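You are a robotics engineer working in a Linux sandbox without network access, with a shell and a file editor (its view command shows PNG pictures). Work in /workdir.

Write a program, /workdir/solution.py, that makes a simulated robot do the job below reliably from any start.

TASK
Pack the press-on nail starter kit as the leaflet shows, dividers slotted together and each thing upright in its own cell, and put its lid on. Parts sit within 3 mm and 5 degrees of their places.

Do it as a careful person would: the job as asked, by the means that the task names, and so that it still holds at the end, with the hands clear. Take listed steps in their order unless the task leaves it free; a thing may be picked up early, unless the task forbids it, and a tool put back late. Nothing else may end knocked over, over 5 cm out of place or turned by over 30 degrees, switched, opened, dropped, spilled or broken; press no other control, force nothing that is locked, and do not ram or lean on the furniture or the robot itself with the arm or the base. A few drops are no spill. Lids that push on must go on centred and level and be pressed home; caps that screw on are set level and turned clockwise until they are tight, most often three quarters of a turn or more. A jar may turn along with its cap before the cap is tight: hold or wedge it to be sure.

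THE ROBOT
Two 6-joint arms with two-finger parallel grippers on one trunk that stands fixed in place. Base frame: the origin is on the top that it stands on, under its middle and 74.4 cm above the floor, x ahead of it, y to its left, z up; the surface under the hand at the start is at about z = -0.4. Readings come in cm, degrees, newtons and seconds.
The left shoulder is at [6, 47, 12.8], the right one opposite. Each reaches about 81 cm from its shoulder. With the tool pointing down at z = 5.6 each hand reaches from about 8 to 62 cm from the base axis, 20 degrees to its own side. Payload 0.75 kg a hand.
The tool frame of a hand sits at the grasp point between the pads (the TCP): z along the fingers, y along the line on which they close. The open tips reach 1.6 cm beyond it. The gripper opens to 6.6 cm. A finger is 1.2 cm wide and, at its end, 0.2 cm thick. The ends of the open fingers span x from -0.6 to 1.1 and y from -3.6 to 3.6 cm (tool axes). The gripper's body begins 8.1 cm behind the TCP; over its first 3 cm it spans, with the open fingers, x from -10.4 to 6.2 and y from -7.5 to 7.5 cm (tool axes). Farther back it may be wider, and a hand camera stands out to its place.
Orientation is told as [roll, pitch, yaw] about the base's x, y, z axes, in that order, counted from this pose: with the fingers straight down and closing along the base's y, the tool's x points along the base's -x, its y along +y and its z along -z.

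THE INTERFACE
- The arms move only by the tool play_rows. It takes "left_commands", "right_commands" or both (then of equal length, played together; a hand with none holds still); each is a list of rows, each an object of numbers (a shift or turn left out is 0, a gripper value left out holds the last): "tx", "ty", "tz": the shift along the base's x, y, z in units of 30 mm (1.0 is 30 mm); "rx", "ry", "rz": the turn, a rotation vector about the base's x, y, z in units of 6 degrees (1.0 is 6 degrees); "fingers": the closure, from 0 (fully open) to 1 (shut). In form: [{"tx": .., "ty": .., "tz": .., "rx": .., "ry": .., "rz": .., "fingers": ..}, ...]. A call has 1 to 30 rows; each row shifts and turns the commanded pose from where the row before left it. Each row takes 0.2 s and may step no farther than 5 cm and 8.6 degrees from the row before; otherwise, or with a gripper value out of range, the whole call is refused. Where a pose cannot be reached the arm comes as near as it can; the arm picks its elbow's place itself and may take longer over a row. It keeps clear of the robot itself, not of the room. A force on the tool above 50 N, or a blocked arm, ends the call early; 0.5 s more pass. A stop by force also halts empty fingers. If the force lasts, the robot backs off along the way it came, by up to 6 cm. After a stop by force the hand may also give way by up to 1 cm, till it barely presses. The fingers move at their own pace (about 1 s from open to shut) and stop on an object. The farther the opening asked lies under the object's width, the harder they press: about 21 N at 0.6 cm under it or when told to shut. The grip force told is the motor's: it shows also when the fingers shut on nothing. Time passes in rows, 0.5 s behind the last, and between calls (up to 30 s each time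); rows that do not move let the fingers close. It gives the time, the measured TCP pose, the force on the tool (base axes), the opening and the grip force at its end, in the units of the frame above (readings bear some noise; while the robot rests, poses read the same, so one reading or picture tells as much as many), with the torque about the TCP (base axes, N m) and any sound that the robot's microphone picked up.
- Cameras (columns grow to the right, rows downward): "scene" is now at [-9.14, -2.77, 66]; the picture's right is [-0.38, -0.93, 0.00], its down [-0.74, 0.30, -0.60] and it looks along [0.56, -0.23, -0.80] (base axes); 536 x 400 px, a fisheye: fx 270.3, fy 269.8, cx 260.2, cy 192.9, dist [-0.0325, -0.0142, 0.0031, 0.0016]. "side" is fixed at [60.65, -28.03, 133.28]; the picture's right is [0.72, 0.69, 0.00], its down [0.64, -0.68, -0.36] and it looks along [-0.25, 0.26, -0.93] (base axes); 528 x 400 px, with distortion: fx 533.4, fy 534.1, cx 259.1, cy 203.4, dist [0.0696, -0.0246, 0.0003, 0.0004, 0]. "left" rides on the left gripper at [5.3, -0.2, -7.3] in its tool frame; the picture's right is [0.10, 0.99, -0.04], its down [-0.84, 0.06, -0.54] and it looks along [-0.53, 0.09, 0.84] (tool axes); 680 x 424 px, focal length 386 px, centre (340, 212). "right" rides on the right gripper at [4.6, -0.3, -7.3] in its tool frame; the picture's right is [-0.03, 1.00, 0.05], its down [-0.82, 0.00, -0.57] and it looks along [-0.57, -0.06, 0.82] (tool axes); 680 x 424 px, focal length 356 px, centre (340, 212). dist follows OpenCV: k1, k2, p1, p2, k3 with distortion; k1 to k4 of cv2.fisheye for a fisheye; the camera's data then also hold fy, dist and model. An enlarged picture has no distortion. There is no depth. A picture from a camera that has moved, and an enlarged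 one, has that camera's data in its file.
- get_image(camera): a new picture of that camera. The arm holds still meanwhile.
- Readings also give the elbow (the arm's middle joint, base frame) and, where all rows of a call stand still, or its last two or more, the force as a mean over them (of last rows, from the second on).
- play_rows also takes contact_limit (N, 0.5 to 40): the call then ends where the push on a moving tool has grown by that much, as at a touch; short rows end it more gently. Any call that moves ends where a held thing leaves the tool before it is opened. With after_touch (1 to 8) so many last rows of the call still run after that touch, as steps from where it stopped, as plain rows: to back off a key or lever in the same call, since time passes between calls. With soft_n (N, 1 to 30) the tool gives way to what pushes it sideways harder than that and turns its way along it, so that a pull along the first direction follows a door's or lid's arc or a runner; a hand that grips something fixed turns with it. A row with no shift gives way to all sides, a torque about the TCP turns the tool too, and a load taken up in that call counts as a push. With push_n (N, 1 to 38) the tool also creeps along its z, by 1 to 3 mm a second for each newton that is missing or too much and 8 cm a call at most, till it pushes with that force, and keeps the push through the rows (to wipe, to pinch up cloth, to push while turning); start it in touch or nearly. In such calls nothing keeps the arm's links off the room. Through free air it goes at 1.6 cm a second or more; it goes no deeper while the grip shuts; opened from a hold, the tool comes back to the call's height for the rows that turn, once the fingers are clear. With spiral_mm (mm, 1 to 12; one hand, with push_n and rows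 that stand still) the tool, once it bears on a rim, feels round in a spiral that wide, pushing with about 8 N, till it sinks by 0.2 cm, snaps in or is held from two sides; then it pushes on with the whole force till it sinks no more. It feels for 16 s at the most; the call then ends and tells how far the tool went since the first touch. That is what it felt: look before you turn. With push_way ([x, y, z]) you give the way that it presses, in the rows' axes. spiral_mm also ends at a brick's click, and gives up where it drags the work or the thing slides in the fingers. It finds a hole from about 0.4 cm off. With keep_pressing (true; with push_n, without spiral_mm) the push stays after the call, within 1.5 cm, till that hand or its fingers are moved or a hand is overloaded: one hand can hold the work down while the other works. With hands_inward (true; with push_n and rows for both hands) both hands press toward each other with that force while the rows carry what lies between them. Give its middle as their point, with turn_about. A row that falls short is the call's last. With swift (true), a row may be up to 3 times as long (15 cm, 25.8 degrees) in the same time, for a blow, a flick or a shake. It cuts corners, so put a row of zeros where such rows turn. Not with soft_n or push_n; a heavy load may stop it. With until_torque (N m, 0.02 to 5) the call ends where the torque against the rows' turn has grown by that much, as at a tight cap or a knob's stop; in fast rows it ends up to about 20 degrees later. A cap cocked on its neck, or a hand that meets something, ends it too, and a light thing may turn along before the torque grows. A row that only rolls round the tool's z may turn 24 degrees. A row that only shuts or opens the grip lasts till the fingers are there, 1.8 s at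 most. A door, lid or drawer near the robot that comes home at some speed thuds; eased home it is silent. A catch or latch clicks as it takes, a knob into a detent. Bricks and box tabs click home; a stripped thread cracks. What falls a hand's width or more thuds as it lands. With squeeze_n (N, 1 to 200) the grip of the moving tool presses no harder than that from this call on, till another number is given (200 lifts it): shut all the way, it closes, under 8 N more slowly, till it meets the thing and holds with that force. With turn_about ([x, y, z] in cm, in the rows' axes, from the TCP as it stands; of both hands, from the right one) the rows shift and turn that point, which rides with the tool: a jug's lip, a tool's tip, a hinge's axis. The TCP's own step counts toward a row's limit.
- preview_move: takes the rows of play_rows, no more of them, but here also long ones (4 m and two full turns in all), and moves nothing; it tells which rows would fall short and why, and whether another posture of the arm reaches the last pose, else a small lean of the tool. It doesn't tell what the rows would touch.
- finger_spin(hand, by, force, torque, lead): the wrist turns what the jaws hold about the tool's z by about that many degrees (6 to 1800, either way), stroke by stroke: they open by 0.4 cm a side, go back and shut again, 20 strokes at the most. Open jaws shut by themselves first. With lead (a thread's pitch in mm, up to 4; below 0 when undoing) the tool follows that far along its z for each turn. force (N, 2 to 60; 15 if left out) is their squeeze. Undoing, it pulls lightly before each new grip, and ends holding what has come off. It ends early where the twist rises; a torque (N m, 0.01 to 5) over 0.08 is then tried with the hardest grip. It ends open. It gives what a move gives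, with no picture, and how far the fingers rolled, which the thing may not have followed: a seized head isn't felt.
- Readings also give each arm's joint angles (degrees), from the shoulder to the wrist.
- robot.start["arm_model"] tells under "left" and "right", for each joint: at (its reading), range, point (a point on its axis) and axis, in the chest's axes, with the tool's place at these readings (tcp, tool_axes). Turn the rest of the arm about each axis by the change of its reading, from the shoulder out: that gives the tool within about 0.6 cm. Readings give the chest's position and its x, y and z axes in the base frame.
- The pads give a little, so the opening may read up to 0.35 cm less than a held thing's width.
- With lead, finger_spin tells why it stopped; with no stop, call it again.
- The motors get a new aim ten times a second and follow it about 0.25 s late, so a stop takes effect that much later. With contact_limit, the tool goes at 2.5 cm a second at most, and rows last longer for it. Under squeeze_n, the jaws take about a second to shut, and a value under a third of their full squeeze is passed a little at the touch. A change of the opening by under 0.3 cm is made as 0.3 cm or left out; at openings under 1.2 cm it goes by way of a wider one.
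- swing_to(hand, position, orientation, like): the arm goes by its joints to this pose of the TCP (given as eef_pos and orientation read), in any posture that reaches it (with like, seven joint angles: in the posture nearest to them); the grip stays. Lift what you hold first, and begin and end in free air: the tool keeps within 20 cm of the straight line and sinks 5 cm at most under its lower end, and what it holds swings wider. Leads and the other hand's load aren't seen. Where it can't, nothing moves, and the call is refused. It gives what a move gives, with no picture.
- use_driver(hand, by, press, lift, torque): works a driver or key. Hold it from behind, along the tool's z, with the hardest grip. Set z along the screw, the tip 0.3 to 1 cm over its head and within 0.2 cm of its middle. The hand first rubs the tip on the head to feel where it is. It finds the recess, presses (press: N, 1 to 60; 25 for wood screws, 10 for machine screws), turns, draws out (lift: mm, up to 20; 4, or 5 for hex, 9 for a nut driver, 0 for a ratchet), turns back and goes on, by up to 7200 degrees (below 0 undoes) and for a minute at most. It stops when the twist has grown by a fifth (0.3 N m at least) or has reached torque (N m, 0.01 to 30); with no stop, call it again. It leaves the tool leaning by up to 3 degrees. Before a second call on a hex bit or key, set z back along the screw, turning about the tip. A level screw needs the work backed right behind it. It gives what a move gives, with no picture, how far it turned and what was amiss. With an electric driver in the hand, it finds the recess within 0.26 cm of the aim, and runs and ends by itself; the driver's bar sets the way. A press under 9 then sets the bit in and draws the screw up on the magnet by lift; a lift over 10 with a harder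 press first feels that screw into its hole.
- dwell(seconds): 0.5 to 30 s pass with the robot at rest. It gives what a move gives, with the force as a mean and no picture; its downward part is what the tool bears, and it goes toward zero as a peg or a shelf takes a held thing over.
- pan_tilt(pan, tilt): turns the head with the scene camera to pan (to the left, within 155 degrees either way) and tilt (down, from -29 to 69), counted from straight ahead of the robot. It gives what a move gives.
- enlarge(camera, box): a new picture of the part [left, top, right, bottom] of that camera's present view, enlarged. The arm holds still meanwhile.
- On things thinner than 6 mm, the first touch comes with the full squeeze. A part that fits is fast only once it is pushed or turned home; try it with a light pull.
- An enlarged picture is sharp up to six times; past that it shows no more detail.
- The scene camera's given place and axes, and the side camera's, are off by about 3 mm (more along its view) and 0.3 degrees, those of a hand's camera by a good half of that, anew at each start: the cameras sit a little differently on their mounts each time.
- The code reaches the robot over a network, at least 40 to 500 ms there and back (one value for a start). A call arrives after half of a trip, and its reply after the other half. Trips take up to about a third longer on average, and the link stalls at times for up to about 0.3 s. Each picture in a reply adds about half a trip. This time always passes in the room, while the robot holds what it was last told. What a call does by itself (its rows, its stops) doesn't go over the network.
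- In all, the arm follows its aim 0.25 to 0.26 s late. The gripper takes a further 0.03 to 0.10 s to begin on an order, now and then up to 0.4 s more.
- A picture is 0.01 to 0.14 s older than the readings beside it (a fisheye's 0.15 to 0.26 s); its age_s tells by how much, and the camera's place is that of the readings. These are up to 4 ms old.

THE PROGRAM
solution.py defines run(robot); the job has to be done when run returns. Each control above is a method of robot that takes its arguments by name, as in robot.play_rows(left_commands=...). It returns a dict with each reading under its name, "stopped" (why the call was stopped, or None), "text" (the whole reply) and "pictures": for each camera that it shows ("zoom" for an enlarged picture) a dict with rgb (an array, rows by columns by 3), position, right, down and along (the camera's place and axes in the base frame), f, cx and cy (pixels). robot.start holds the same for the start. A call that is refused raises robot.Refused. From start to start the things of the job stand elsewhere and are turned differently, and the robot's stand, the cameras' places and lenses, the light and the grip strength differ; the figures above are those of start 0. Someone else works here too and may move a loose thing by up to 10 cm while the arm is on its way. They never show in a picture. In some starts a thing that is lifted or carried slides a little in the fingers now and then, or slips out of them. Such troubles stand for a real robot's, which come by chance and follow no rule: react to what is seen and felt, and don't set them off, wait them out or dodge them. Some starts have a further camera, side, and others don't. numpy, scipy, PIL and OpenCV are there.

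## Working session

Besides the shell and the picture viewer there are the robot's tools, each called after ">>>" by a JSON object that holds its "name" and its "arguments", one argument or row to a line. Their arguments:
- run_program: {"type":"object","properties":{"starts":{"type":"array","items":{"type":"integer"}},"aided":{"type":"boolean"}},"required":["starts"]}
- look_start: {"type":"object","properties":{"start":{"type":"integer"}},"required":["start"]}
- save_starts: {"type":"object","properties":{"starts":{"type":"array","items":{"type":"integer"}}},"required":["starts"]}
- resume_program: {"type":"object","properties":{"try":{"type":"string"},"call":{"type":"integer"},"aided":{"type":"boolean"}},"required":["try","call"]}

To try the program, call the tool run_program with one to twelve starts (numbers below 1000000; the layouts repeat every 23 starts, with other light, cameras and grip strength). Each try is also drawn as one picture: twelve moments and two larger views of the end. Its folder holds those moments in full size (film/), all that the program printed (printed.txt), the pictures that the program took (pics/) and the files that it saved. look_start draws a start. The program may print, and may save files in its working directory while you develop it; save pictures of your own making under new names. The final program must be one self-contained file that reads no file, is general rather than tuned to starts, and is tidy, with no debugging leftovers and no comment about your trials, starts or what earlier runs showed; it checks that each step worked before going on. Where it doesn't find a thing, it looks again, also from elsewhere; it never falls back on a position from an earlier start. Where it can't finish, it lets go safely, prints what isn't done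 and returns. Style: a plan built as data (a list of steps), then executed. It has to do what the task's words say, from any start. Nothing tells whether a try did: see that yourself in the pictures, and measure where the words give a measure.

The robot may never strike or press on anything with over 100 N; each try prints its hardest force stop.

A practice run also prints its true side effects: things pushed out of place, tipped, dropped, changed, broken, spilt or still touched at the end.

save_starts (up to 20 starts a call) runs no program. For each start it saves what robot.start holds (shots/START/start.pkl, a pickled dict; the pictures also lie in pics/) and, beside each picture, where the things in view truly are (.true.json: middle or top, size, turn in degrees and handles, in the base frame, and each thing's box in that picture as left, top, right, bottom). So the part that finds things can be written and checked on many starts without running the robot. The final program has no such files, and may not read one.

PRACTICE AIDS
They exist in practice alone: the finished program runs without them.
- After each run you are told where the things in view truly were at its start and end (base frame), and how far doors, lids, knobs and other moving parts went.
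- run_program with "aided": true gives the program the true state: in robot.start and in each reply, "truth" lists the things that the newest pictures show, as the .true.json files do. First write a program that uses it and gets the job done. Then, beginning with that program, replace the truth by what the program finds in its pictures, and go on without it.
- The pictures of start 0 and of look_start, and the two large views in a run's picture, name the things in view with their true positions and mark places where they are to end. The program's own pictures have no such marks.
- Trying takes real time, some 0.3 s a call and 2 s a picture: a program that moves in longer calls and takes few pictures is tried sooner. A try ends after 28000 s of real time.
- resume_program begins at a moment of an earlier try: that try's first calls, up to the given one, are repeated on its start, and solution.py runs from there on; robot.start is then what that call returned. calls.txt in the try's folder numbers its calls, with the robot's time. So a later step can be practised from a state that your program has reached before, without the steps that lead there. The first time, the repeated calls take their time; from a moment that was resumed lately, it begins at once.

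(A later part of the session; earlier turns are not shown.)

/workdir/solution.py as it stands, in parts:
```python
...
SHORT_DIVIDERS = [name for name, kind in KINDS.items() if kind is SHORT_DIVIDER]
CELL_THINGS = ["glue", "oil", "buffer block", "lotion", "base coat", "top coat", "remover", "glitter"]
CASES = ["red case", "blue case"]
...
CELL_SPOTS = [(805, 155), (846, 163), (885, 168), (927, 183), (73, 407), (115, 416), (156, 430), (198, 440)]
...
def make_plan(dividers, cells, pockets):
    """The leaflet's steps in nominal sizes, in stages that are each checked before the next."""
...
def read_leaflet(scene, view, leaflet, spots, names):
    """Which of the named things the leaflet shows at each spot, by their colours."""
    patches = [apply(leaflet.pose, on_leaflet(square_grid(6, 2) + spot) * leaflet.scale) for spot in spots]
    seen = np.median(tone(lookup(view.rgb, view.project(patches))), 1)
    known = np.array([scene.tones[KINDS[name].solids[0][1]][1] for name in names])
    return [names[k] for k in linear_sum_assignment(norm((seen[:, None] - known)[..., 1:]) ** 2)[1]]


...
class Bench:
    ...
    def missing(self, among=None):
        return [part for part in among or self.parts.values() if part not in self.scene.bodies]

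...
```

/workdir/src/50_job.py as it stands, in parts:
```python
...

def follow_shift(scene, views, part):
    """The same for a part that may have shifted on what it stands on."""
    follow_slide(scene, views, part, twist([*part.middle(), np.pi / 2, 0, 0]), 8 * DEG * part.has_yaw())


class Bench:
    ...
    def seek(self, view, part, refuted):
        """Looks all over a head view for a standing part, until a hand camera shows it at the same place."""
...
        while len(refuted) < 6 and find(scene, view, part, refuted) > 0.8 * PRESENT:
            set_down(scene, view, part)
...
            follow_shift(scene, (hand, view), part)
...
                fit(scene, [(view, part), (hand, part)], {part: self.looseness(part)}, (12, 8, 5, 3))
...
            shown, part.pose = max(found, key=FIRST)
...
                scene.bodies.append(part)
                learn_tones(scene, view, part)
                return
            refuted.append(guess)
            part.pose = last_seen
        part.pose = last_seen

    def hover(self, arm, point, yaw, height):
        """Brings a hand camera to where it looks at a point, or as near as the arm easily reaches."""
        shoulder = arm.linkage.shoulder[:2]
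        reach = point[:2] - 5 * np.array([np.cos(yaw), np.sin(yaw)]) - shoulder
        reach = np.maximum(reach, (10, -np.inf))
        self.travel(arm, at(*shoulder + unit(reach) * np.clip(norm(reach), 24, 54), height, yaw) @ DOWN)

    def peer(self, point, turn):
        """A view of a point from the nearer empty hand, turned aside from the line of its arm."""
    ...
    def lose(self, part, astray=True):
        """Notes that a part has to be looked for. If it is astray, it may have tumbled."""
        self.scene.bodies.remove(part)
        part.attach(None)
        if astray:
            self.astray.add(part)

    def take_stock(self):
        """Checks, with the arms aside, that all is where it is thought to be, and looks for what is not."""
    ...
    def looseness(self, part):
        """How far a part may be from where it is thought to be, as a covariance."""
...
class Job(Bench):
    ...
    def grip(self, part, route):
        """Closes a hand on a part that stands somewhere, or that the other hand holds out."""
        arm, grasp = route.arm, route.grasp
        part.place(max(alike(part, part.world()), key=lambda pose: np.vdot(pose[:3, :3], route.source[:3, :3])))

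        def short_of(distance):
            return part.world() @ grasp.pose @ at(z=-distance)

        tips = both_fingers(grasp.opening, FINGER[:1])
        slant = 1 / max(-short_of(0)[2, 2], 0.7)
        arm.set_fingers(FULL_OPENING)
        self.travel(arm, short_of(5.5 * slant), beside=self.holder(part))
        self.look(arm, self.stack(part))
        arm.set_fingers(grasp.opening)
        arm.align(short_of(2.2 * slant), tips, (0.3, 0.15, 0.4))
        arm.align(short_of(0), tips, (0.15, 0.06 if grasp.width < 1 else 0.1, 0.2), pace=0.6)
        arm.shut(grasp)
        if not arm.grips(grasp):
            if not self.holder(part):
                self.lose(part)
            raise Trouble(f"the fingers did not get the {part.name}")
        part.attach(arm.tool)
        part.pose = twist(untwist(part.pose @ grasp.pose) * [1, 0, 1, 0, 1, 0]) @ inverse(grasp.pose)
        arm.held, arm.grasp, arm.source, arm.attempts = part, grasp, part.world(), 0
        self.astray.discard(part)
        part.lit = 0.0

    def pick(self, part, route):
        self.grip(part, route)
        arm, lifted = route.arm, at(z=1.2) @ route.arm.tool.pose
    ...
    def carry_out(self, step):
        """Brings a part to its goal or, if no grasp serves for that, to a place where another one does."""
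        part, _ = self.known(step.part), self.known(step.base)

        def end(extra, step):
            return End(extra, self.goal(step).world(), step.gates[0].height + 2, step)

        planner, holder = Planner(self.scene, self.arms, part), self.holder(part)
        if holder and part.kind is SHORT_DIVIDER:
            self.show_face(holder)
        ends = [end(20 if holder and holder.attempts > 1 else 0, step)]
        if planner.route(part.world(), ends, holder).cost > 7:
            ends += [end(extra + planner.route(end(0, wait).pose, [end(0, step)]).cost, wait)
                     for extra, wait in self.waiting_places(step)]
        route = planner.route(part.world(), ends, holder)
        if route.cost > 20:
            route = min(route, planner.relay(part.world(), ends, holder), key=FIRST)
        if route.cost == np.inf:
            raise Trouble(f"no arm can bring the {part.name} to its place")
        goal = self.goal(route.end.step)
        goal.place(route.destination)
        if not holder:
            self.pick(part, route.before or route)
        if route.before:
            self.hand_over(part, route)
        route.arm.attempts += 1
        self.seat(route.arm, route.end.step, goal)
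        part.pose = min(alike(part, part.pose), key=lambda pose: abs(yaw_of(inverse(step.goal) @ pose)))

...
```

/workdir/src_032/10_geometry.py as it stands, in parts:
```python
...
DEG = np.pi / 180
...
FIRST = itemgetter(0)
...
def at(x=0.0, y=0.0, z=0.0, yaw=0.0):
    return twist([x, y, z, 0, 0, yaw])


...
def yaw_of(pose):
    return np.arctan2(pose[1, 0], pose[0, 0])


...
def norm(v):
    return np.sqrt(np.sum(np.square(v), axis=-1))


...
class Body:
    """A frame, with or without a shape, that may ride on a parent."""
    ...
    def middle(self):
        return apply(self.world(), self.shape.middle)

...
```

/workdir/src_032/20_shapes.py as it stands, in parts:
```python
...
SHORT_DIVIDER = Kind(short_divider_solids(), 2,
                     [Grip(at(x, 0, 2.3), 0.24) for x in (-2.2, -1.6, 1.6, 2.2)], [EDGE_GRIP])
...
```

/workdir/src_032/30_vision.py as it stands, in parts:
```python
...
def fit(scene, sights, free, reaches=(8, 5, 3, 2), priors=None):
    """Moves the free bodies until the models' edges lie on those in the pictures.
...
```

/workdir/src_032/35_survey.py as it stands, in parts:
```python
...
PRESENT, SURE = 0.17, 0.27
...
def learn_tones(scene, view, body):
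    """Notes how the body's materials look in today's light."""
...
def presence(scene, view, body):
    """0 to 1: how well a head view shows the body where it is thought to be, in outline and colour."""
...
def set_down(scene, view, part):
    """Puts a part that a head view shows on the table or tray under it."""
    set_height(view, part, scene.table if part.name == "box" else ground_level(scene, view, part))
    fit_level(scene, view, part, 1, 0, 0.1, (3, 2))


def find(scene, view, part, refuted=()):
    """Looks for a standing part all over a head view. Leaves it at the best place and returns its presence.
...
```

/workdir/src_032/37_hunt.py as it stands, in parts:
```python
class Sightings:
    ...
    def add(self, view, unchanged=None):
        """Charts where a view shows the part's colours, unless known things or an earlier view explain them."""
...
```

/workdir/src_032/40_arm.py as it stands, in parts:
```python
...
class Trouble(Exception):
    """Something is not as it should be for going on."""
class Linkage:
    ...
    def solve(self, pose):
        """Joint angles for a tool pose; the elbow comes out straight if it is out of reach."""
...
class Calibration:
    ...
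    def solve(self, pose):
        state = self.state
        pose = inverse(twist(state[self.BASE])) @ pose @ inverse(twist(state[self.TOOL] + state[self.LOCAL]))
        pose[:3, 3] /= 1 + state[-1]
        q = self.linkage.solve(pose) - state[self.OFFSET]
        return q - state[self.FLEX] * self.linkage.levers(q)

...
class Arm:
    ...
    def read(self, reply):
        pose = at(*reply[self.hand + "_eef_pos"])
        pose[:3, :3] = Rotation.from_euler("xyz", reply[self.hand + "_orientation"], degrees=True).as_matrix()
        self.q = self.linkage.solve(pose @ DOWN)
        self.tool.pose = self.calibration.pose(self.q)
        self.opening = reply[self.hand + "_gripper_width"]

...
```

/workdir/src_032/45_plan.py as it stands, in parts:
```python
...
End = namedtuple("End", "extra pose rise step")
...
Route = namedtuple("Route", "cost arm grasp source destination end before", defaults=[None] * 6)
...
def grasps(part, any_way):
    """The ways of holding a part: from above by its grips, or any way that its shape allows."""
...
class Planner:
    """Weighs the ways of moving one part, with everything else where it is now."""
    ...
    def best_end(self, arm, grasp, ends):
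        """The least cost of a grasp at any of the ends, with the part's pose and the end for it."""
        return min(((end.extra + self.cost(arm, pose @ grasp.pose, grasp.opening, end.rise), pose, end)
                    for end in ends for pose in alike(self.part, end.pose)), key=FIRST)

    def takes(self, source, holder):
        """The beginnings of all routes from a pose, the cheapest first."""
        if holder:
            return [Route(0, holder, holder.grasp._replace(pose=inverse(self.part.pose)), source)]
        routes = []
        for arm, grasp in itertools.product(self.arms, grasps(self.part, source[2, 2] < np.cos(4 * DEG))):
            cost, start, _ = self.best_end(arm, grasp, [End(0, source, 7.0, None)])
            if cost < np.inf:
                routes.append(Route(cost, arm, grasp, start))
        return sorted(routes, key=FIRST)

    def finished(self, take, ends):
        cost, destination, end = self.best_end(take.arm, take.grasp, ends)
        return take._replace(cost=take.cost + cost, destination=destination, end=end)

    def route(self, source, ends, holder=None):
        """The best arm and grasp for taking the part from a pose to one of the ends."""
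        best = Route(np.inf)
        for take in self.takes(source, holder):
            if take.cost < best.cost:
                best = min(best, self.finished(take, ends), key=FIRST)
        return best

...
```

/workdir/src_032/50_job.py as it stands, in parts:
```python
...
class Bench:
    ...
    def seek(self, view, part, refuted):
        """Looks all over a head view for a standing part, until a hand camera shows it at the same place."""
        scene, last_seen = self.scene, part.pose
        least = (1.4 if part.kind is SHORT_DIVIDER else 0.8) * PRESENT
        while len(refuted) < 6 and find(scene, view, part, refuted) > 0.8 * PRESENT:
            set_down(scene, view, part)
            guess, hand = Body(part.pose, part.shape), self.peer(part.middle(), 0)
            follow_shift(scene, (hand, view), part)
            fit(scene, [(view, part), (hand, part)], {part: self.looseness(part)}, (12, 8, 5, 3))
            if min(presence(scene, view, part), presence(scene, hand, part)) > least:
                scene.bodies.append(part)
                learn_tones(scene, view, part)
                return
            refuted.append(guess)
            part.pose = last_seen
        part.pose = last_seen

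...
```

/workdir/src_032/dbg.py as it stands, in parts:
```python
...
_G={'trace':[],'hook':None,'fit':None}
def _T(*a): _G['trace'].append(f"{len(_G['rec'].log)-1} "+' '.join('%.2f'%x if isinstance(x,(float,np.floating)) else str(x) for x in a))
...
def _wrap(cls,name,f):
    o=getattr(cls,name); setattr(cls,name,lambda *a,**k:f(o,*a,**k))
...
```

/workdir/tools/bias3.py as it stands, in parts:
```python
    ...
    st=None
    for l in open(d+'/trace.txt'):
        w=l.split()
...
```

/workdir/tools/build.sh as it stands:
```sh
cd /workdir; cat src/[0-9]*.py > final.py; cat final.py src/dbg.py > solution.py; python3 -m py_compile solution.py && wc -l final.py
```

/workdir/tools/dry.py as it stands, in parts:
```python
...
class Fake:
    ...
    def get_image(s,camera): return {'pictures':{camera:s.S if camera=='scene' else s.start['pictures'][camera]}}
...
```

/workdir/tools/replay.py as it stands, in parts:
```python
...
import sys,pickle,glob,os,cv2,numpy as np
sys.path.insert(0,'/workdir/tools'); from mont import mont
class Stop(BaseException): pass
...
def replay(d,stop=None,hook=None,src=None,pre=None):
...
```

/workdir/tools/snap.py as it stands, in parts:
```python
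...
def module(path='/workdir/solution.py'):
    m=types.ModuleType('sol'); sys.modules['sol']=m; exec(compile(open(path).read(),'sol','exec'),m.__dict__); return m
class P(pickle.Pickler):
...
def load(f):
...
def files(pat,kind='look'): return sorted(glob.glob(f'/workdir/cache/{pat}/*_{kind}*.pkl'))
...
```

```bash
cd /workdir && cat src/40_arm.py; ls cache; ls runs | tr '\n' ' '
```

```text
# ---------------------------------------------------------------- the arms

DOWN = twist([0, 0, 0, 0, np.pi, 0])
JOINT_AXES = (2, 1, 1, 2, 1, 2)
FULL_OPENING = 6.6
TIP, PAD_MIDDLE = 1.56, 0.3

# In the tool's frame: the rail, the housing, the camera and the wrist.
BULK = Shape([block((-3, 3), (-7.8, 7.8), (-10.4, -7.4)), block((-10.8, -3), (-2.6, 2.6), (-17, -10.5)),
              block((3, 6.9), (-1.3, 1.3), (-9.6, -6.8)), block((-3.8, 2.8), (-2.8, 2.8), (-22, -10.4))])
# Cross sections of a finger: z, the span in x, and the span outward from its pad.
FINGER = np.array([(TIP, -0.23, 0.79, 0.03, 0.16), (-2.4, -1.8, 1.72, 0.48, 1.45),
                   (-4.3, -2.3, 3.0, 0.6, 2.3), (-6.5, -2.6, 3.0, 0.75, 2.65)])


def finger_points(opening, side, sections=FINGER):
    z, low, high, inner, outer = np.transpose(sections)
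    return np.vstack([np.c_[x, side * (opening / 2 + y), z] for x in (low, (low + high) / 2, high)
                      for y in (inner, outer)])


class Trouble(Exception):
    """Something is not as it should be for going on."""


class Linkage:
    """An arm as its readings have it. Angles count from an arm that points straight up."""

    def __init__(self, start, hand):
        model = start["arm_model"][hand]
        points = np.array([model["point"][k] for k in (1, 3, 5)] + [model["tcp"]])
        self.shoulder = start["chest position"] + points[0] @ np.array(start["chest axes"])
        self.upper, self.fore, self.hand = norm(np.diff(points, axis=0))

    def frames(self, q):
        """The frame of each joint and, last, that of the tool."""
        pose, frames = at(*self.shoulder), []
        for angle, axis, length in zip(q, JOINT_AXES, (0, self.upper, self.fore, 0, 0, self.hand)):
            frames.append(pose @ twist(angle * np.eye(6)[3 + axis]))
            pose = frames[-1] @ at(z=length)
        return np.array(frames + [pose])

    def pose(self, q):
        return self.frames(q)[-1]

    def solve(self, pose):
        """Joint angles for a tool pose; the elbow comes out straight if it is out of reach."""
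        upper, fore = self.upper, self.fore
        wrist = pose[:3, 3] - self.hand * pose[:3, 2] - self.shoulder
        bend = np.arccos(np.clip((wrist @ wrist - upper ** 2 - fore ** 2) / (2 * upper * fore), -1, 1))
        lean = np.arctan2(norm(wrist[:2]), wrist[2]) - np.arctan2(fore * np.sin(bend), upper + fore * np.cos(bend))
        swing = np.arctan2(wrist[1], wrist[0])
        rest = twist([0, 0, 0, 0, -lean - bend, 0]) @ at(yaw=-swing) @ pose
        return np.array([swing, lean, bend, np.arctan2(rest[1, 2], rest[0, 2]),
                         np.arccos(np.clip(rest[2, 2], -1, 1)), np.arctan2(rest[2, 1], -rest[2, 0])])

    def jacobian(self, q):
        """Per joint: the tool's shift in the base's axes and its turn in its own."""
        frames = self.frames(q)
        axes = frames[range(6), :3, JOINT_AXES]
        return np.hstack([np.cross(axes, frames[6, :3, 3] - frames[:6, :3, 3]), axes @ frames[6, :3, :3]]).T

    def levers(self, q):
        """The lever that the arm's weight has on each joint, in forearm lengths."""
        frames = self.frames(q)
        axes = frames[range(6), :3, JOINT_AXES]
        arms = apply(frames[6], [0, 0, -self.hand / 2]) - frames[:6, :3, 3]
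        arms[1] += 0.55 * (frames[2, :3, 3] - frames[1, :3, 3])
        return (axes[:, 0] * arms[:, 1] - axes[:, 1] * arms[:, 0]) / self.fore


class Calibration:
    """Where the tool truly is for given readings; a Kalman filter fed by the hand camera."""

    OFFSET, FLEX, BASE, TOOL, LOCAL = (slice(k, k + 6) for k in range(0, 30, 6))
    SPREAD = np.concatenate([
        np.array([0.8, 0.8, 0.8, 2.5, 2.5, 2.5]) * DEG, np.array([0, 0.4, 0.4, 1, 1, 0]) * DEG,
        [0.6] * 3 + [0.4 * DEG] * 3, [0.06] * 3 + [0.25 * DEG] * 3, [0.06] * 3 + [0.15 * DEG] * 3, [0.01]])

    def __init__(self, linkage):
        self.linkage, self.q = linkage, np.zeros(6)
        self.state, self.covariance = np.zeros(len(self.SPREAD)), np.diag(self.SPREAD ** 2)

    def pose(self, q, change=0.0):
        state = self.state + change
        pose = self.linkage.pose(q + state[self.OFFSET] + state[self.FLEX] * self.linkage.levers(q))
        pose[:3, 3] *= 1 + state[-1]
        return twist(state[self.BASE]) @ pose @ twist(state[self.TOOL] + state[self.LOCAL])

    def solve(self, pose):
        state = self.state
        pose = inverse(twist(state[self.BASE])) @ pose @ inverse(twist(state[self.TOOL] + state[self.LOCAL]))
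        pose[:3, 3] /= 1 + state[-1]
        q = self.linkage.solve(pose) - state[self.OFFSET]
        return q - state[self.FLEX] * self.linkage.levers(q)

    def sensitivity(self):
        back = inverse(self.pose(self.q))
        return np.array([untwist(back @ self.pose(self.q, 1e-5 * e)) for e in np.eye(len(self.state))]).T / 1e-5

    def predict(self, q):
        """Lets the local correction fade with the way gone. Returns the tool's pose and covariance."""
        kept = np.ones(len(self.state))
        kept[self.LOCAL] = 0.93 * np.exp(-np.sum(((q - self.q) / [0.5, 0.7, 0.7, 1, 1, 2]) ** 2))
        self.q, self.state = q, self.state * kept
        self.covariance = self.covariance * np.outer(kept, kept) + np.diag((1 - kept ** 2) * self.SPREAD ** 2)
        sensitivity = self.sensitivity()
        return self.pose(q), sensitivity @ self.covariance @ sensitivity.T

    def correct(self, pose, covariance):
        """Takes in the tool's pose and covariance from a fit that began with the prediction."""
        sensitivity = self.sensitivity()
        predicted = sensitivity @ self.covariance @ sensitivity.T
        gain = self.covariance @ sensitivity.T @ np.linalg.inv(predicted)
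        for _ in range(2):
            self.state = self.state + gain @ untwist(inverse(self.pose(self.q)) @ pose)
        self.covariance = self.covariance - gain @ (predicted - covariance) @ gain.T


class Motors:
    """Turns wanted joint angles into rows, leading each joint by its sag and its friction.

    Both are learnt from the readings, and so is the commanded pose, which the robot does not tell.
    """

    SAG, FRICTION = slice(6, 12), slice(12, 18)

    def __init__(self, linkage, q):
        self.linkage = linkage
        self.state = np.r_[np.zeros(6), 0, 0.59, 0.56, 1.5, 1.5, 0, 0.26, 0.58, 0.46, 0.11, 0.1, 0.32] * DEG
        self.covariance = np.diag((0.15 * self.state) ** 2)
        self.anchor(q, 0.3)

    def anchor(self, q, doubt):
        """Guesses the commanded pose anew from where the arm rests."""
        self.command = self.linkage.pose(q + 0.8 * self.state[self.SAG] * self.linkage.levers(q))
        self.covariance = block_diag(np.diag([doubt] * 3 + [1.5 * doubt * DEG] * 3) ** 2, self.covariance[6:, 6:])
        self.direction = np.zeros(6)

    def rows(self, q, path):
        rows = []
        for aim in path:
            self.direction = np.sign(aim - q) * (np.abs(aim - q) > np.array([4, 5, 6, 8, 8, 12]) * 0.01 * DEG)
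            q = np.where(self.direction, aim, q)
            lead = self.state[self.SAG] * self.linkage.levers(aim) + self.state[self.FRICTION] * self.direction
            command = self.linkage.pose(aim + lead)
            step = np.r_[(command - self.command)[:3, 3] / 3, untwist(command @ inverse(self.command))[3:] / (6 * DEG)]
            pieces = int(max(norm(step[:3]) / 1.6, norm(step[3:]) / 1.4)) + 1
            rows += [dict(zip(("tx", "ty", "tz", "rx", "ry", "rz"), map(float, step / pieces)))] * pieces
            self.command = command
        return rows

    def learn(self, before, q):
        """Learns from how far the joints that have just moved freely trail the command."""
        to_joints = np.linalg.pinv(self.linkage.jacobian(q))
        model = np.hstack([-to_joints, np.diag(self.linkage.levers(q)), np.diag(self.direction)])
        noise = to_joints @ np.diag([0.05] * 3 + [0.1 * DEG] * 3) ** 2 @ to_joints.T + np.eye(6) * (0.11 * DEG) ** 2
        self.covariance[:6, :6] += np.diag([0.015] * 3 + [0.02 * DEG] * 3) ** 2
        surprise = wrap(self.linkage.solve(self.command) - q) - model @ self.state
        expected = model @ self.covariance @ model.T + noise
        use = ((q - before) * self.direction > 0.1 * DEG) & (surprise ** 2 < 12 * expected.diagonal())
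        if use.any():
            gain = self.covariance @ model[use].T @ np.linalg.inv(expected[np.ix_(use, use)])
            self.state = self.state + gain @ surprise[use]
            self.covariance = self.covariance - gain @ model[use] @ self.covariance
            self.command = at(*self.state[:3]) @ self.command @ twist([0, 0, 0, *self.state[3:6]])
            self.state[:6] = 0


class Arm:
    """One arm with its gripper and camera. Poses given to it are true ones."""

    def __init__(self, robot, hand):
        self.robot, self.hand = robot, hand
        self.linkage = Linkage(robot.start, hand)
        self.calibration = Calibration(self.linkage)
        self.tool = Body(np.eye(4))
        self.held, self.grasp, self.source, self.attempts = None, None, None, 0
        self.read(robot.start)
        self.motors = Motors(self.linkage, self.q)
        self.mount = inverse(self.tool.pose) @ View(robot.start["pictures"][hand]).pose
        self.rest = at(*self.linkage.shoulder * [1, 0.96, 0] + [20, 0, 28]) @ DOWN

    def read(self, reply):
        pose = at(*reply[self.hand + "_eef_pos"])
        pose[:3, :3] = Rotation.from_euler("xyz", reply[self.hand + "_orientation"], degrees=True).as_matrix()
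        self.q = self.linkage.solve(pose @ DOWN)
        self.tool.pose = self.calibration.pose(self.q)
        self.opening = reply[self.hand + "_gripper_width"]

    def play(self, rows, **options):
        try:
            reply = self.robot.play_rows(**{self.hand + "_commands": rows}, **options)
            self.read(reply)
            reason = reply["stopped"]
        except self.robot.Refused as refusal:
            reason = refusal
        if reason:
            self.motors.anchor(self.q, 1.0)
            raise Trouble(f"the {self.hand} arm stopped: {reason}")

    def follow(self, path, touching=False):
        """Goes through these joint angles, one row each."""
        before = self.q
        rows = self.motors.rows(self.q, path)
        for first in range(0, len(rows), 30):
            self.play(rows[first:first + 30])
        if np.abs(wrap(self.q - path[-1])).max() > 8 * DEG:
            self.motors.anchor(self.q, 1.0)
            raise Trouble(f"the {self.hand} arm fell short")
        if not touching:
            self.motors.learn(before, self.q)

    def line(self, start, end, pace):
        """Joint angles along a straight line, at a pace in cm a row."""
        shift, turn = end[:3, 3] - start[:3, 3], untwist(inverse(start) @ end)[3:]
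        count = int(max(norm(shift), norm(turn) * 20) / pace) + 1
        return [self.calibration.solve(at(*share * shift) @ start @ twist([0, 0, 0, *share * turn]))
                for share in np.arange(1, count + 1) / count]

    def move(self, pose, pace=1.0, touching=False):
        self.follow(self.line(self.tool.pose, pose, pace), touching)

    def align(self, pose, points, play, offset=np.eye(4), pace=1.0):
        """Brings a frame, offset from the tool, to a pose, until its points are right within a play along its axes."""
        self.move(pose @ inverse(offset), pace)
        goal, extra = self.calibration.solve(pose @ inverse(offset)), np.zeros(6)
        for patience in np.linspace(1, 1.8, 10):
            miss = apply(inverse(pose) @ self.tool.pose @ offset, points) - points
            if np.all(np.abs(miss) < np.multiply(play, patience)):
                break
            before = self.q
            self.follow([goal + extra])
            stuck = (goal - self.q) * np.sign(goal - before) > 0.5 * np.abs(goal - before)
            extra = np.clip(extra + 0.6 * (goal - self.q), -0.3 * DEG, 0.3 * DEG) * stuck

    def set_fingers(self, opening):
        if abs(opening - self.opening) > 0.15:
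            self.play([{"fingers": float(np.clip(1 - opening / FULL_OPENING, 0, 1))}])

    def shut(self, grasp):
        """Grips. A thick thing is met slowly first, so that it is not jolted."""
        for squeeze in (5, grasp.squeeze) if grasp.width > 0.6 else (grasp.squeeze,):
            self.play([{"fingers": 1.0}], squeeze_n=squeeze)

    def grips(self, grasp):
        return max(0.25 * grasp.width, grasp.width - 0.45) < self.opening < grasp.width + 0.3

    def view(self):
        view = View(self.robot.get_image(camera=self.hand)["pictures"][self.hand])
        view.pose, view.parent = self.mount, self.tool
        return view

    def hide_fingers(self, view, margin):
        for side, sections in itertools.product(SIDES, zip(FINGER, FINGER[1:])):
            view.hide(apply(self.tool.pose, finger_points(self.opening, side, sections)), margin)

    def hide(self, view):
        """Marks what the whole arm covers in a head view."""
        self.hide_fingers(view, 0.002 * view.f)
        for solid in BULK.solids:
            view.hide(apply(self.tool.pose, solid), 0.002 * view.f)
        joints = self.linkage.frames(self.q)[[1, 2, 4], :3, 3]
        ball = 4.5 * unit(np.array(list(itertools.product((-1, 0, 1), repeat=3))))
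        for ends in (joints[:2], joints[1:]):
            view.hide((ends[:, None] + ball).reshape(-1, 3), 1)

    def find_mount(self):
        """Corrects the camera's place on the gripper by the outlines of the open fingers."""
        view, scene = self.view(), Scene()
        scene.ground, scene.tones["finger"] = tone(np.full((2, 2, 3), 170)), tone([COLOURS["finger"]] * 2)
        shape = Shape([(finger_points(self.opening, side, FINGER[:2]), "finger") for side in SIDES])
        fingers = Body(np.eye(4), shape, self.tool)
        for side in SIDES:
            view.hide(apply(self.tool.pose, finger_points(self.opening, side, FINGER[1:])), 8)
        fit(scene, [(view, fingers)], {view: np.diag([0.16] * 3 + [0.2 * DEG] * 3) ** 2}, (26, 18, 12, 8, 5, 3, 2, 2))
        found = support(view, scene.edges(view, fingers), 2.5).mean() > 0.5
        if found:
            self.mount = view.pose
        return found
015_start2
015_start3
015_start7
016_start1
016_start5
017_start11
017_start12
017_start13
017_start14
017_start15
017_start16
017_start17
017_start18
017_start20
017_start21
019_start35
019_start37
020_start22
020_start23
020_start25
020_start26
020_start27
020_start28
020_start29
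021_start94
021_start95
021_start97
021_start98
022_start100
022_start103
022_start105
024_start110
026_start11
026_start5
026_start7
027_start7
031_start150
033_start162
033_start169
b030.txt
b031.txt
sd_015_start2.pkl
sd_015_start3.pkl
sd_015_start7.pkl
sd_016_start0.pkl
sd_016_start1.pkl
sd_016_start10.pkl
sd_016_start4.pkl
sd_016_start5.pkl
sd_016_start6.pkl
sd_016_start8.pkl
sd_016_start9.pkl
sd_017_start11.pkl
sd_017_start12.pkl
sd_017_start13.pkl
sd_017_start14.pkl
sd_017_start15.pkl
sd_017_start16.pkl
sd_017_start17.pkl
sd_017_start18.pkl
sd_017_start20.pkl
sd_017_start21.pkl
sd_019_start19.pkl
sd_019_start22.pkl
sd_019_start34.pkl
sd_019_start35.pkl
sd_019_start36.pkl
sd_019_start37.pkl
sv_017_start11.pkl
sv_017_start12.pkl
sv_017_start13.pkl
sv_017_start14.pkl
sv_017_start15.pkl
sv_017_start16.pkl
sv_017_start17.pkl
sv_017_start18.pkl
sv_017_start20.pkl
sv_017_start21.pkl
sv_019_start34.pkl
sv_019_start35.pkl
sv_019_start36.pkl
sv_019_start37.pkl
sv_020_start22.pkl
sv_020_start23.pkl
sv_020_start24.pkl
sv_020_start25.pkl
sv_020_start26.pkl
sv_020_start27.pkl
sv_020_start28.pkl
sv_020_start29.pkl
sv_021_start92.pkl
sv_021_start93.pkl
sv_021_start94.pkl
sv_021_start95.pkl
sv_021_start96.pkl
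sv_021_start97.pkl
sv_021_start98.pkl
sv_021_start99.pkl
sv_022_start100.pkl
sv_022_start101.pkl
sv_022_start102.pkl
sv_022_start103.pkl
sv_022_start104.pkl
sv_022_start105.pkl
sv_022_start106.pkl
sv_022_start107.pkl
sv_022_start121.pkl
sv_022_start122.pkl
002_start1 004_start0 005_start0 006_start1 006_start5 006_start6 006_start8 007_start10 007_start11 007_start12 007_start13 007_start15 007_start16 007_start2 007_start3 007_start4 007_start7 007_start9 008_start0 009_start2 009_start3 009_start7 010_start3 011_start3 012_start2 012_start3 012_start4 012_start7 013_start2 013_start3 013_start4 013_start7 014_start2 014_start3 014_start7 015_start2 015_start3 015_start7 016_start0 016_start1 016_start10 016_start4 016_start5 016_start6 016_start8 016_start9 017_start11 017_start12 017_start13 017_start14 017_start15 017_start16 017_start17 017_start18 017_start20 017_start21 019_start19 019_start22 019_start34 019_start35 019_start36 019_start37 020_start22 020_start23 020_start24 020_start25 020_start26 020_start27 020_start28 020_start29 021_start92 021_start93 021_start94 021_start95 021_start96 021_start97 021_start98 021_start99 022_start100 022_start101 022_start102 022_start103 022_start104 022_start105 022_start106 022_start107 022_start121 022_start122 023_start100 023_start101 023_start106 023_start93 023_start96 024_start108 024_start109 024_start110 024_start111 024_start112 024_start113 024_start114 024_start123 024_start124 024_start128 025_start1 025_start110 025_start2 025_start3 025_start5 025_start6 025_start7 025_start9 026_start1 026_start10 026_start11 026_start4 026_start5 026_start7 026_start8 026_start9 027_start11 027_start12 027_start13 027_start16 027_start5 027_start7 028_start130 028_start131 028_start132 028_start133 028_start134 028_start135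 028_start136 028_start137 028_start138 028_start139 029_start140 029_start141 029_start142 029_start143 029_start144 029_start145 029_start146 029_start147 029_start148 029_start149 030_start150 030_start151 030_start152 030_start153 030_start154 030_start155 030_start156 030_start157 030_start158 030_start159 031_start150 031_start151 031_start152 031_start153 031_start154 031_start158 032_start160 032_start161 032_start162 032_start163 032_start164 032_start165 032_start166 032_start167 032_start168 032_start169 033_start162 033_start169 
```

```bash
cd /workdir && python3 - <<'EOF'
p='src/50_job.py'; s=open(p).read()
old=s[s.index('        scene, last_seen = self.scene, part.pose\n        least = (1.4'):s.index('    def hover(self, arm, point, yaw, height):')]
new='''        scene, last_seen, faint = self.scene, part.pose, part.kind is SHORT_DIVIDER
        # A faint divider may show little but its top edge, which leaves its place along that edge in doubt.
        shifts = (0, -0.8, 0.8, -1.6, 1.6) if faint else (0,)
        while len(refuted) < 6 and find(scene, view, part, refuted) > 0.8 * PRESENT:
            set_down(scene, view, part)
            guess, hand, found = Body(part.pose, part.shape), self.peer(part.middle(), 0), []
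            follow_shift(scene, (hand, view), part)
            for part.pose in [part.pose @ at(shift) for shift in shifts]:
                fit(scene, [(view, part), (hand, part)], {part: self.looseness(part)}, (12, 8, 5, 3))
                found.append((min(presence(scene, view, part), presence(scene, hand, part)), part.pose))
            shown, part.pose = max(found, key=FIRST)
            if shown > (1.4 if faint else 0.8) * PRESENT:
                scene.bodies.append(part)
                learn_tones(scene, view, part)
                return
            refuted.append(guess)
            part.pose = last_seen
        part.pose = last_seen

'''
s=s.replace(old,new); open(p,'w').write(s)
EOF
cat > tools/sk3.py <<'EOF'
import sys,os; sys.path.insert(0,'/workdir/tools')
from replay import *
d=sys.argv[1]
calls=[int(l.split()[0]) for l in open(d+'/trace.txt') if ' STOCK ' in l]
out=[]
def pre(G):
    if not hasattr(G['Bench'],'seek'): raise SystemExit
    fs=G['follow_shift']; sk=G['Bench'].seek; st={'in':False}
    def seek(*a):
        st['in']=True
        try: return sk(*a)
        finally: st['in']=False
    G['Bench'].seek=seek
    def f(scene,views,part):
        fs(scene,views,part)
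        if st['in'] and 'short' in part.name:
            i=len(G['_G']['rec'].log)-1; p0=part.pose; job=G['_G']['job']; R=[]
            for s in (0,-.8,.8,-1.6,1.6):
                part.pose=p0@G['at'](s)
                G['fit'](scene,[(v,part) for v in views],{part:job.looseness(part)},(12,8,5,3))
                R.append((min(G['_pres'](scene,v,part) for v in views),(G['inverse'](p0)@part.pose)[0,3]))
            b=max(R); out.append('%d:%.0f'%(i,100*R[0][0])+('>%.0f(%+.1f)'%(100*b[0],b[1]-R[0][1]) if abs(b[1]-R[0][1])>.1 or b[0]>R[0][0]+.1 else ''))
            part.pose=p0
    G['follow_shift']=f
replay(d,calls[0],pre=pre); print(os.path.basename(d),*out)
EOF
nproc; ls -d runs/02[5689]_* runs/03[13]_* | OMP_NUM_THREADS=1 timeout 560 xargs -P $(nproc) -n1 python3 tools/sk3.py 2>&1 | sort
```

```text
2
025_start1 55:64 57:65 59:52
025_start110 55:61 57:68 59:57
025_start2 55:58 57:66 59:65
025_start3 55:59 57:71 59:57
025_start5
025_start6 55:50 57:50 59:58
025_start7 55:61 57:51 59:56
025_start9 55:57 57:59 59:55
026_start1 55:62 57:64 59:53
026_start10 55:56 57:52 59:66
026_start11 55:54 57:60 59:58
026_start4 55:55 57:60 59:52
026_start5 55:63 57:54 59:58
026_start7 55:58 57:53 59:65
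026_start8 55:65 57:60 59:44
026_start9 55:55 57:59 59:54
028_start130 55:60 57:64 59:70
028_start131 55:64 57:52 59:50>61(-0.0)
028_start132 55:55 57:56 59:58
028_start133 55:60 57:44 59:62
028_start134 55:63 57:65 59:68
028_start135 55:54 57:42 59:45
028_start136 55:55 57:59 59:66
028_start138 55:59 57:43 59:42
028_start139 55:61 57:71 59:47
```

```bash
cd /workdir && sh tools/build.sh && (ls -d runs/033_* runs/028_start137 | OMP_NUM_THREADS=1 timeout 560 xargs -P 2 -n1 python3 tools/sk3.py 2>&1 | sort); grep -c SEEK runs/029_*/trace.txt runs/031_*/trace.txt; ls cache/033_start162 | sed -n 20,60p | tr '\n' ' '
```

```text
2132 final.py
028_start137 55:35 57:22 59:39 61:0>20(-1.1) 63:12>16(-0.1) 65:14>18(+1.5) 68:6>7(-0.5)
033_start162 55:54 57:65 59:54
033_start169 55:53 57:6>64(-1.0) 59:47>58(-0.1) 61:9 63:12 65:6>8(+1.5) 67:0>2(+1.2)
runs/029_start140/trace.txt:3
runs/029_start141/trace.txt:3
runs/029_start142/trace.txt:4
runs/029_start143/trace.txt:3
runs/029_start144/trace.txt:3
runs/029_start145/trace.txt:3
runs/029_start146/trace.txt:3
runs/029_start147/trace.txt:4
runs/029_start148/trace.txt:3
runs/029_start149/trace.txt:3
runs/031_start150/trace.txt:3
runs/031_start151/trace.txt:3
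runs/031_start152/trace.txt:4
runs/031_start153/trace.txt:3
runs/031_start154/trace.txt:4
runs/031_start158/trace.txt:3
0111_look_held1_shortdivider2.pkl 0114_look_held2_shortdivider2.pkl 0121_look_held2_shortdivider2.pkl 0127_look_held2_shortdivider2.pkl 0132_look_held2_shortdivider2.pkl 0138_look_free2_shortdivider2.pkl 0141_look_free1_shortdivider3.pkl 0150_look_held1_shortdivider3.pkl 0153_look_held2_shortdivider3.pkl 0158_look_held2_shortdivider3.pkl 0163_look_held2_shortdivider3.pkl 0168_look_held2_shortdivider3.pkl 0174_look_free2_shortdivider3.pkl 0178_look_free2_shortdivider3.pkl 0187_look_held1_shortdivider3.pkl 0190_look_held2_shortdivider3.pkl 0196_look_held2_shortdivider3.pkl 0201_look_held2_shortdivider3.pkl 0205_look_held2_shortdivider3.pkl 0211_look_free2_shortdivider3.pkl 0215_look_free1_shortdivider1.pkl 0223_look_held1_shortdivider1.pkl 0226_look_held2_shortdivider1.pkl 0231_look_held2_shortdivider1.pkl 0236_look_held2_shortdivider1.pkl 0240_look_held2_shortdivider1.pkl 0246_look_free2_shortdivider1.pkl 0254_stock.pkl 0258_look_free1_glue.pkl 0268_look_held1_glue.pkl 0271_look_held2_glue.pkl 0276_look_held2_glue.pkl 0280_look_held2_glue.pkl 0287_look_free2_glue.pkl 0291_look_free1_oil.pkl 0302_look_held1_oil.pkl 0306_look_held2_oil.pkl 0310_look_held2_oil.pkl 0314_look_held2_oil.pkl 0321_look_free2_oil.pkl 0325_look_free2_oil.pkl 
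```

```bash
cd /workdir && python3 - <<'EOF'
p='src/45_plan.py'; s=open(p).read()
old=s[s.index('        routes = []\n        for arm, grasp in itertools.product(self.arms, grasps('):s.index('    def finished(self, take, ends):')]
new='''        routes, tumbled = [], source[2, 2] < np.cos(4 * DEG)
        for any_way in (True,) if tumbled else (False, True):
            for arm, grasp in itertools.product(self.arms, grasps(self.part, any_way)):
                cost, start, _ = self.best_end(arm, grasp, [End(0, source, 7.0, None)])
                if cost < np.inf:
                    routes.append(Route(cost, arm, grasp, start))
            if routes:
                break
        return sorted(routes, key=FIRST)

'''
s=s.replace(old,new); open(p,'w').write(s)
p='src/50_job.py'; s=open(p).read()
old='''        if route.cost == np.inf:
            raise Trouble(f"no arm'''
new='''        if route.cost == np.inf:
            if not holder:
                self.lose(part, astray=False)
            raise Trouble(f"no arm'''
assert old in s
s=s.replace(old,new)
old='''        if astray:
            self.astray.add(part)

    def take_stock'''
new='''        self.astray.discard(part)
        if astray:
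            self.astray.add(part)

    def take_stock'''
assert old in s
open(p,'w').write(s)
EOF
grep -n "lose(" src/50_job.py; sh tools/build.sh
cat > tools/far.py <<'EOF'
import sys,time; sys.path.insert(0,'/workdir/tools')
from snap import *
m=module()
class Done(Exception): pass
def test(f,x,y,yaw=None):
    d=load(f); job=d['job']; part=d['parts'][-1]; step=d['steps'][part.name]
    S=load(sorted(g for g in files(os.path.basename(os.path.dirname(f)),'stock') if g<f)[-1]); m._G['steps']=d['steps']
    job.head.reference=S['view']
    part.pose=m.at(x,y,job.scene.table,m.yaw_of(part.pose) if yaw is None else yaw*m.DEG)
    def pick(p,route):
        raise Done(route)
    job.pick=pick; R=[]
    ro=m.Planner.route; re=m.Planner.relay
    t=time.time()
    goal=job.goal
    def g(step): R.append(step); return goal(step)
    job.goal=g
    try: job.carry_out(step)
    except Done as e:
        r=e.args[0]; P=r.source@r.grasp.pose
        print(part.name,x,y,'dist %.0f'%min(m.norm(np.array([x,y])-a.linkage.shoulder[:2]) for a in job.arms),r.arm.hand,'cost %.1f'%r.cost,'lean %.0f'%(np.arccos(-P[2,2])/m.DEG),'width %.1f'%r.grasp.width,'q',(r.arm.calibration.solve(P)/m.DEG).round().astype(int).tolist(),'to',R[-1].base,r.destination[:3,3].round(0).tolist(),'%.0fs'%(time.time()-t))
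    except m.Trouble as e: print(part.name,x,y,e,'%.0fs'%(time.time()-t))
if __name__=='__main__':
  for n in sys.argv[1].split(','):
    f=files('033_start162','look_free1_'+n)[0]
    for x,y in eval(sys.argv[2]): test(f,x,y)
EOF
python3 tools/far.py oil,buffer "[(60,13.5),(64,13.5),(66,13.5),(67.7,13.5),(70,13.5),(72,13.5),(75,13.5),(55,0),(60,0)]"
```

```text
238:    def lose(self, part, astray=True):
250:                self.lose(part, astray=False)
327:                self.lose(part, astray=False)
361:                self.lose(last, astray=packed)
443:                self.lose(part)
567:                self.lose(part, astray=False)
589:                self.lose(arm.held)
2137 final.py
oil 60 13.5 dist 64 left cost 5.0 lean 34 width 1.5 q [-26, 57, 47, -26, 52, 49] to box [35.0, -1.0, -0.0] 0s
oil 64 13.5 dist 67 left cost 10.4 lean 34 width 1.5 q [-26, 62, 38, -15, 51, -152] to box [35.0, -1.0, -0.0] 3s
oil 66 13.5 dist 69 left cost 9.8 lean 50 width 1.5 q [-20, 66, 38, -47, 46, 68] to box [35.0, -1.0, -0.0] 5s
oil 67.7 13.5 dist 70 left cost 11.9 lean 60 width 1.5 q [-18, 68, 39, -65, 43, 84] to box [35.0, -1.0, -0.0] 5s
oil 70 13.5 dist 72 left cost 12.7 lean 50 width 2.9 q [-30, 71, 33, 24, 31, -29] to None [10.0, 9.0, -0.0] 5s
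oil 72 13.5 dist 74 left cost 13.5 lean 60 width 1.5 q [-30, 70, 35, 40, 22, -44] to box [35.0, -1.0, -0.0] 4s
oil 75 13.5 no arm can bring the oil to its place 4s
oil 55 0 dist 68 left cost 13.4 lean 40 width 1.5 q [-46, 61, 42, 15, 42, -23] to box [35.0, -1.0, -0.0] 6s
oil 60 0 no arm can bring the oil to its place 4s
buffer block 60 13.5 dist 64 left cost 12.6 lean 34 width 2.7 q [-33, 54, 53, 9, 43, -15] to box [34.0, -5.0, -0.0] 1s
buffer block 64 13.5 no arm can bring the buffer block to its place 1s
buffer block 66 13.5 no arm can bring the buffer block to its place 1s
buffer block 67.7 13.5 no arm can bring the buffer block to its place 1s
buffer block 70 13.5 dist 72 left cost 15.3 lean 50 width 2.7 q [-29, 69, 35, 12, 29, -13] to None [12.0, 5.0, -0.0] 1s
buffer block 72 13.5 no arm can bring the buffer block to its place 1s
buffer block 75 13.5 no arm can bring the buffer block to its place 1s
buffer block 55 0 dist 68 left cost 13.8 lean 40 width 2.7 q [-48, 64, 37, 23, 47, -36] to box [34.0, -5.0, -0.0] 1s
buffer block 60 0 no arm can bring the buffer block to its place 1s
```

```bash
cd /workdir && cat src/ex7.py src/ex_base.py src/drop.py; sed -n 284,312p runs/032_start162/calls.txt | cut -c1-110
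```

```text
# ---- practice only: a wrong in-hand estimate of one short divider; stops after the dividers
_mp=make_plan
def make_plan(*a): return _mp(*a)[:2]
def _inj(o,job,arm,parts,*a,**k):
    r=o(job,arm,parts,*a,**k)
    rng=_G.setdefault('rng',np.random.default_rng(int(1e6*abs(job.parts['box'].pose[0,3]))))
    which=_G.setdefault('which','short divider %d'%rng.integers(1,4))
    if k.get('in_free_air') and len(parts)==2 and parts[-1].name==which and not _G.get('inj'):
        _G['inj']=1; d=at(rng.choice([-1,1])*rng.uniform(.5,.7),0,rng.uniform(-1.1,.6))
        parts[-1].pose=parts[-1].pose@d; _T('TROUBLE INJECT',_i(d))
    return r
_wrap(Bench,'look',_inj)
import numpy as np, cv2
from scipy.spatial.transform import Rotation as Rot
DOWN=np.diag([-1.,1,-1])
def tool(yaw=0,tilt=0):
    return Rot.from_euler('yz',[-tilt,yaw],degrees=True).as_matrix()@DOWN
class Arm:
    def __init__(s,robot,h):
        s.robot=robot;s.h=h;s.read(robot.start); s.cp=s.p.copy(); s.cR=s.R.copy()
    def read(s,r):
        s.r=r; s.p=np.array(r[s.h+'_eef_pos']); s.R=Rot.from_euler('xyz',r[s.h+'_orientation'],degrees=True).as_matrix()@DOWN
        s.F=np.array(r[s.h+'_wrist_force']); s.w=r[s.h+'_gripper_width']
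    def rows(s,rows,**kw):
        r=s.robot.play_rows(**{s.h+'_commands':rows},**kw); s.read(r); return r
    def rel(s,d,w=(0,0,0),step=3.5,hold=0,**kw):
        d=np.array(d,float);w=np.array(w,float)
        n=int(max(1,np.ceil(np.linalg.norm(d)/step),np.ceil(np.linalg.norm(w)/7)))
        row=dict(zip(['tx','ty','tz','rx','ry','rz'],map(float,np.r_[d/3/n,w/6/n])))
        return s.rows([row]*n+[{'tx':0.}]*hold,**kw)
    def go(s,p,R,**kw):
        return s.rel(np.array(p)-s.p,Rot.from_matrix(R@s.R.T).as_rotvec(degrees=True),**kw)
    def grip(s,c,**kw): return s.rows([{'fingers':c}],**kw)
def fish(p,P):
    R=np.array([p['right'],p['down'],p['along']]); q=(np.array(P,float)-p['position'])@R.T
    K=np.array([[p['f'],0,p['cx']],[0,p['fy'],p['cy']],[0,0,1]])
    return cv2.fisheye.distortPoints((q[:2]/q[2]).reshape(1,1,2),K,np.array(p['dist']))[0,0]
def zoom(robot,p,P,w):
    u,v=fish(p,P); u=np.clip(u,w,536-w); v=np.clip(v,w,400-w)
    return robot.enlarge(camera='scene',box=[int(u-w),int(v-w),int(u+w),int(v+w)])


# ---- practice only: lets things fall on purpose, to exercise the recovery
_D={'rng':None,'plan':{}}
_ODDS={'div':.35,'cell':.2,'big':.4}
def _dpick(o,job,part,route):
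    if _D['rng'] is None: _D['rng']=np.random.default_rng(int(abs(sum(job.robot.start['left_eef_pos']))*100))
    R=_D['rng']
    if part.name not in _D['plan']:
        p=_ODDS['div' if 'divider' in part.name else 'cell' if part.name in CELL_THINGS else 'big']
        _D['plan'][part.name]=[int(R.choice([0,1,1,1,1,2])),R.uniform(.15,1)] if R.random()<p else None
    return o(job,part,route)
_wrap(Job,'pick',_dpick)
def _dfollow(o,arm,path,*a,**k):
    d=arm.held and _D['plan'].get(arm.held.name)
    if d and d[0]==0:
        _D['plan'][arm.held.name]=None; n=min(int(d[1]*len(path)),len(path)-1)
        rows=[dict(r) for r in arm.motors.rows(arm.q,path[:n+3])]; rows[min(n,len(rows)-1)]['fingers']=float(max(0,1-(arm.opening+1.0)/6.6))
        for f in range(0,len(rows),30): arm.play(rows[f:f+30])
        _T('DROP',arm.held.name[:3],n,len(path),arm.held.middle().round(0).tolist())
        arm.follow(arm.line(arm.tool.pose,at(z=4)@arm.tool.pose,1.0)); arm.play([{'fingers':1.0}])
        raise Trouble('dropped')
    if d: d[0]-=1
    return o(arm,path,*a,**k)
_wrap(Arm,'follow',_dfollow)
284 357.7 s play_rows
285 359.3 s play_rows
286 359.3 s enlarge
287 359.4 s get_image
288 360.9 s play_rows
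289 362.5 s play_rows
290 364.1 s play_rows
291 364.9 s play_rows
292 365.7 s play_rows
293 367.5 s play_rows
294 368.2 s play_rows
295 369.3 s dwell
296 370.2 s play_rows
297 371.9 s play_rows
298 376.3 s play_rows
299 377.6 s play_rows
300 378.7 s dwell
301 378.8 s enlarge
302 378.8 s enlarge
303 378.9 s enlarge
304 379.0 s enlarge
305 379.1 s enlarge
306 379.2 s enlarge
307 379.2 s enlarge
308 379.7 s enlarge
309 384.1 s play_rows
310 384.2 s get_image
311 388.5 s play_rows
312 388.6 s get_image
```

```bash
cd /workdir && python3 - <<'EOF'
import pickle,numpy as np
L=pickle.load(open('runs/033_start162/log.pkl','rb')); s=L[0][2]
def lit(o):
    if isinstance(o,dict): return {k:lit(v) for k,v in o.items()}
    if isinstance(o,np.ndarray): return o.tolist()
    if isinstance(o,(list,tuple)): return [lit(v) for v in o]
    return o
extra={k:lit(s[k]) for k in ('arm_model','chest position','chest axes')}
open('src/ex8.py','w').write('''# ---- practice only: resumes with dividers and glue packed
_EXTRA=%r
_run0=_run
def _run(robot):
    st=dict(_EXTRA); st.update({k:v for k,v in robot.start.items() if k!='pictures'})
    st['pictures']={h:robot.get_image(camera=h)['pictures'][h] for h in ('left','right')}
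    robot.start=st
    _run0(robot)
def _sv(o,job):
    o(job)
    view,leaflet,box=job.head.reference,job.parts['leaflet'],job.parts['box']
    plan=make_plan(SHORT_DIVIDERS,read_leaflet(job.scene,view,leaflet,CELL_SPOTS,CELL_THINGS),CASES)
    for step in plan[0]+plan[1]+plan[2][:1]:
        p=job.parts[step.part]; p.parent=box; p.pose=job.goal(step).pose
        if p not in job.scene.bodies: job.scene.bodies.append(p)
    _T('SURVEY',[p.name for p in job.missing()],job.parts['oil'].middle())
_wrap(Bench,'survey',_sv)
'''%extra)
EOF
sh tools/build.sh; cat src/ex8.py >> solution.py; python3 -m py_compile solution.py
```

```text
2137 final.py
```

>>> {"name": "resume_program", "arguments": {
  "try": "032_start162",
  "call": 300
}}

```text
start 162: the program ran to its end; ended at 1122 s after 617 calls; force stops 0; side effects: none; picture: runs/034_start162/film.png
truly, at the start (base frame, cm): starter kit box middle [31.8, -2.4, 3.0], turned -100.0 degrees; long divider middle [24.6, 22.5, 2.0], turned 84.0 degrees; short divider middle [27.9, 20.9, 2.0], turned -79.0 degrees; upper tier middle [31.3, -29.6, 1.9], turned 75.0 degrees; short divider middle [35.6, 28.4, 2.0], turned -105.0 degrees; short divider middle [31.5, 17.0, 2.0], turned 73.0 degrees; bow lid middle [18.8, -25.2, 2.3], turned 87.0 degrees; mini glue bottle middle [44.2, 11.0, 3.1], turned -105.0 degrees; mini oil bottle middle [61.5, 14.8, 2.5], turned -120.0 degrees; mini buffer block middle [46.8, 17.7, 3.1], turned 68.0 degrees; mini lotion bottle middle [48.9, 29.0, 3.1], turned -105.0 degrees; base coat bottle middle [37.6, 14.6, 3.1], turned -117.0 degrees; top coat bottle middle [42.5, 30.7, 3.1], turned -105.0 degrees; mini remover bottle middle [47.3, 23.0, 3.1],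 turned -105.0 degrees; glitter vial middle [37.8, 19.9, 3.1], turned 155.0 degrees; nail case middle [20.0, 6.3, 1.4], turned 74.0 degrees
truly, at the end (base frame, cm): starter kit box middle [31.5, -2.5, 3.0], turned -100.0 degrees; long divider middle [31.5, -2.5, 1.8], turned 80.0 degrees; short divider middle [30.7, -6.9, 1.8], turned 170.0 degrees; upper tier middle [31.5, -2.4, 7.2], turned 80.0 degrees; short divider middle [32.3, 1.9, 1.8], turned 170.0 degrees; short divider middle [31.5, -2.5, 1.8], turned -10.0 degrees; bow lid middle [31.5, -2.5, 8.9], turned -100.0 degrees; mini glue bottle middle [34.9, 3.9, 2.9], turned -71.0 degrees; mini oil bottle middle [34.2, -0.7, 2.9], turned -72.0 degrees; mini buffer block middle [33.2, -5.1, 2.9], turned 79.0 degrees; mini lotion bottle middle [32.6, -9.6, 2.9], turned -158.0 degrees; base coat bottle middle [30.5, 4.5, 2.9], turned 52.0 degrees; top coat bottle middle [29.8, 0.1, 2.9], turned -98.0 degrees; mini remover bottle middle [28.9, -4.2, 2.9], turned -115.0 degrees; glitter vial middle [28.1, -8.7, 2.9], turned -141.0 degrees; nail case middle [32.3, 2.0, 7.4], turned -101.0 degrees
wall 1052 cpu 163
```

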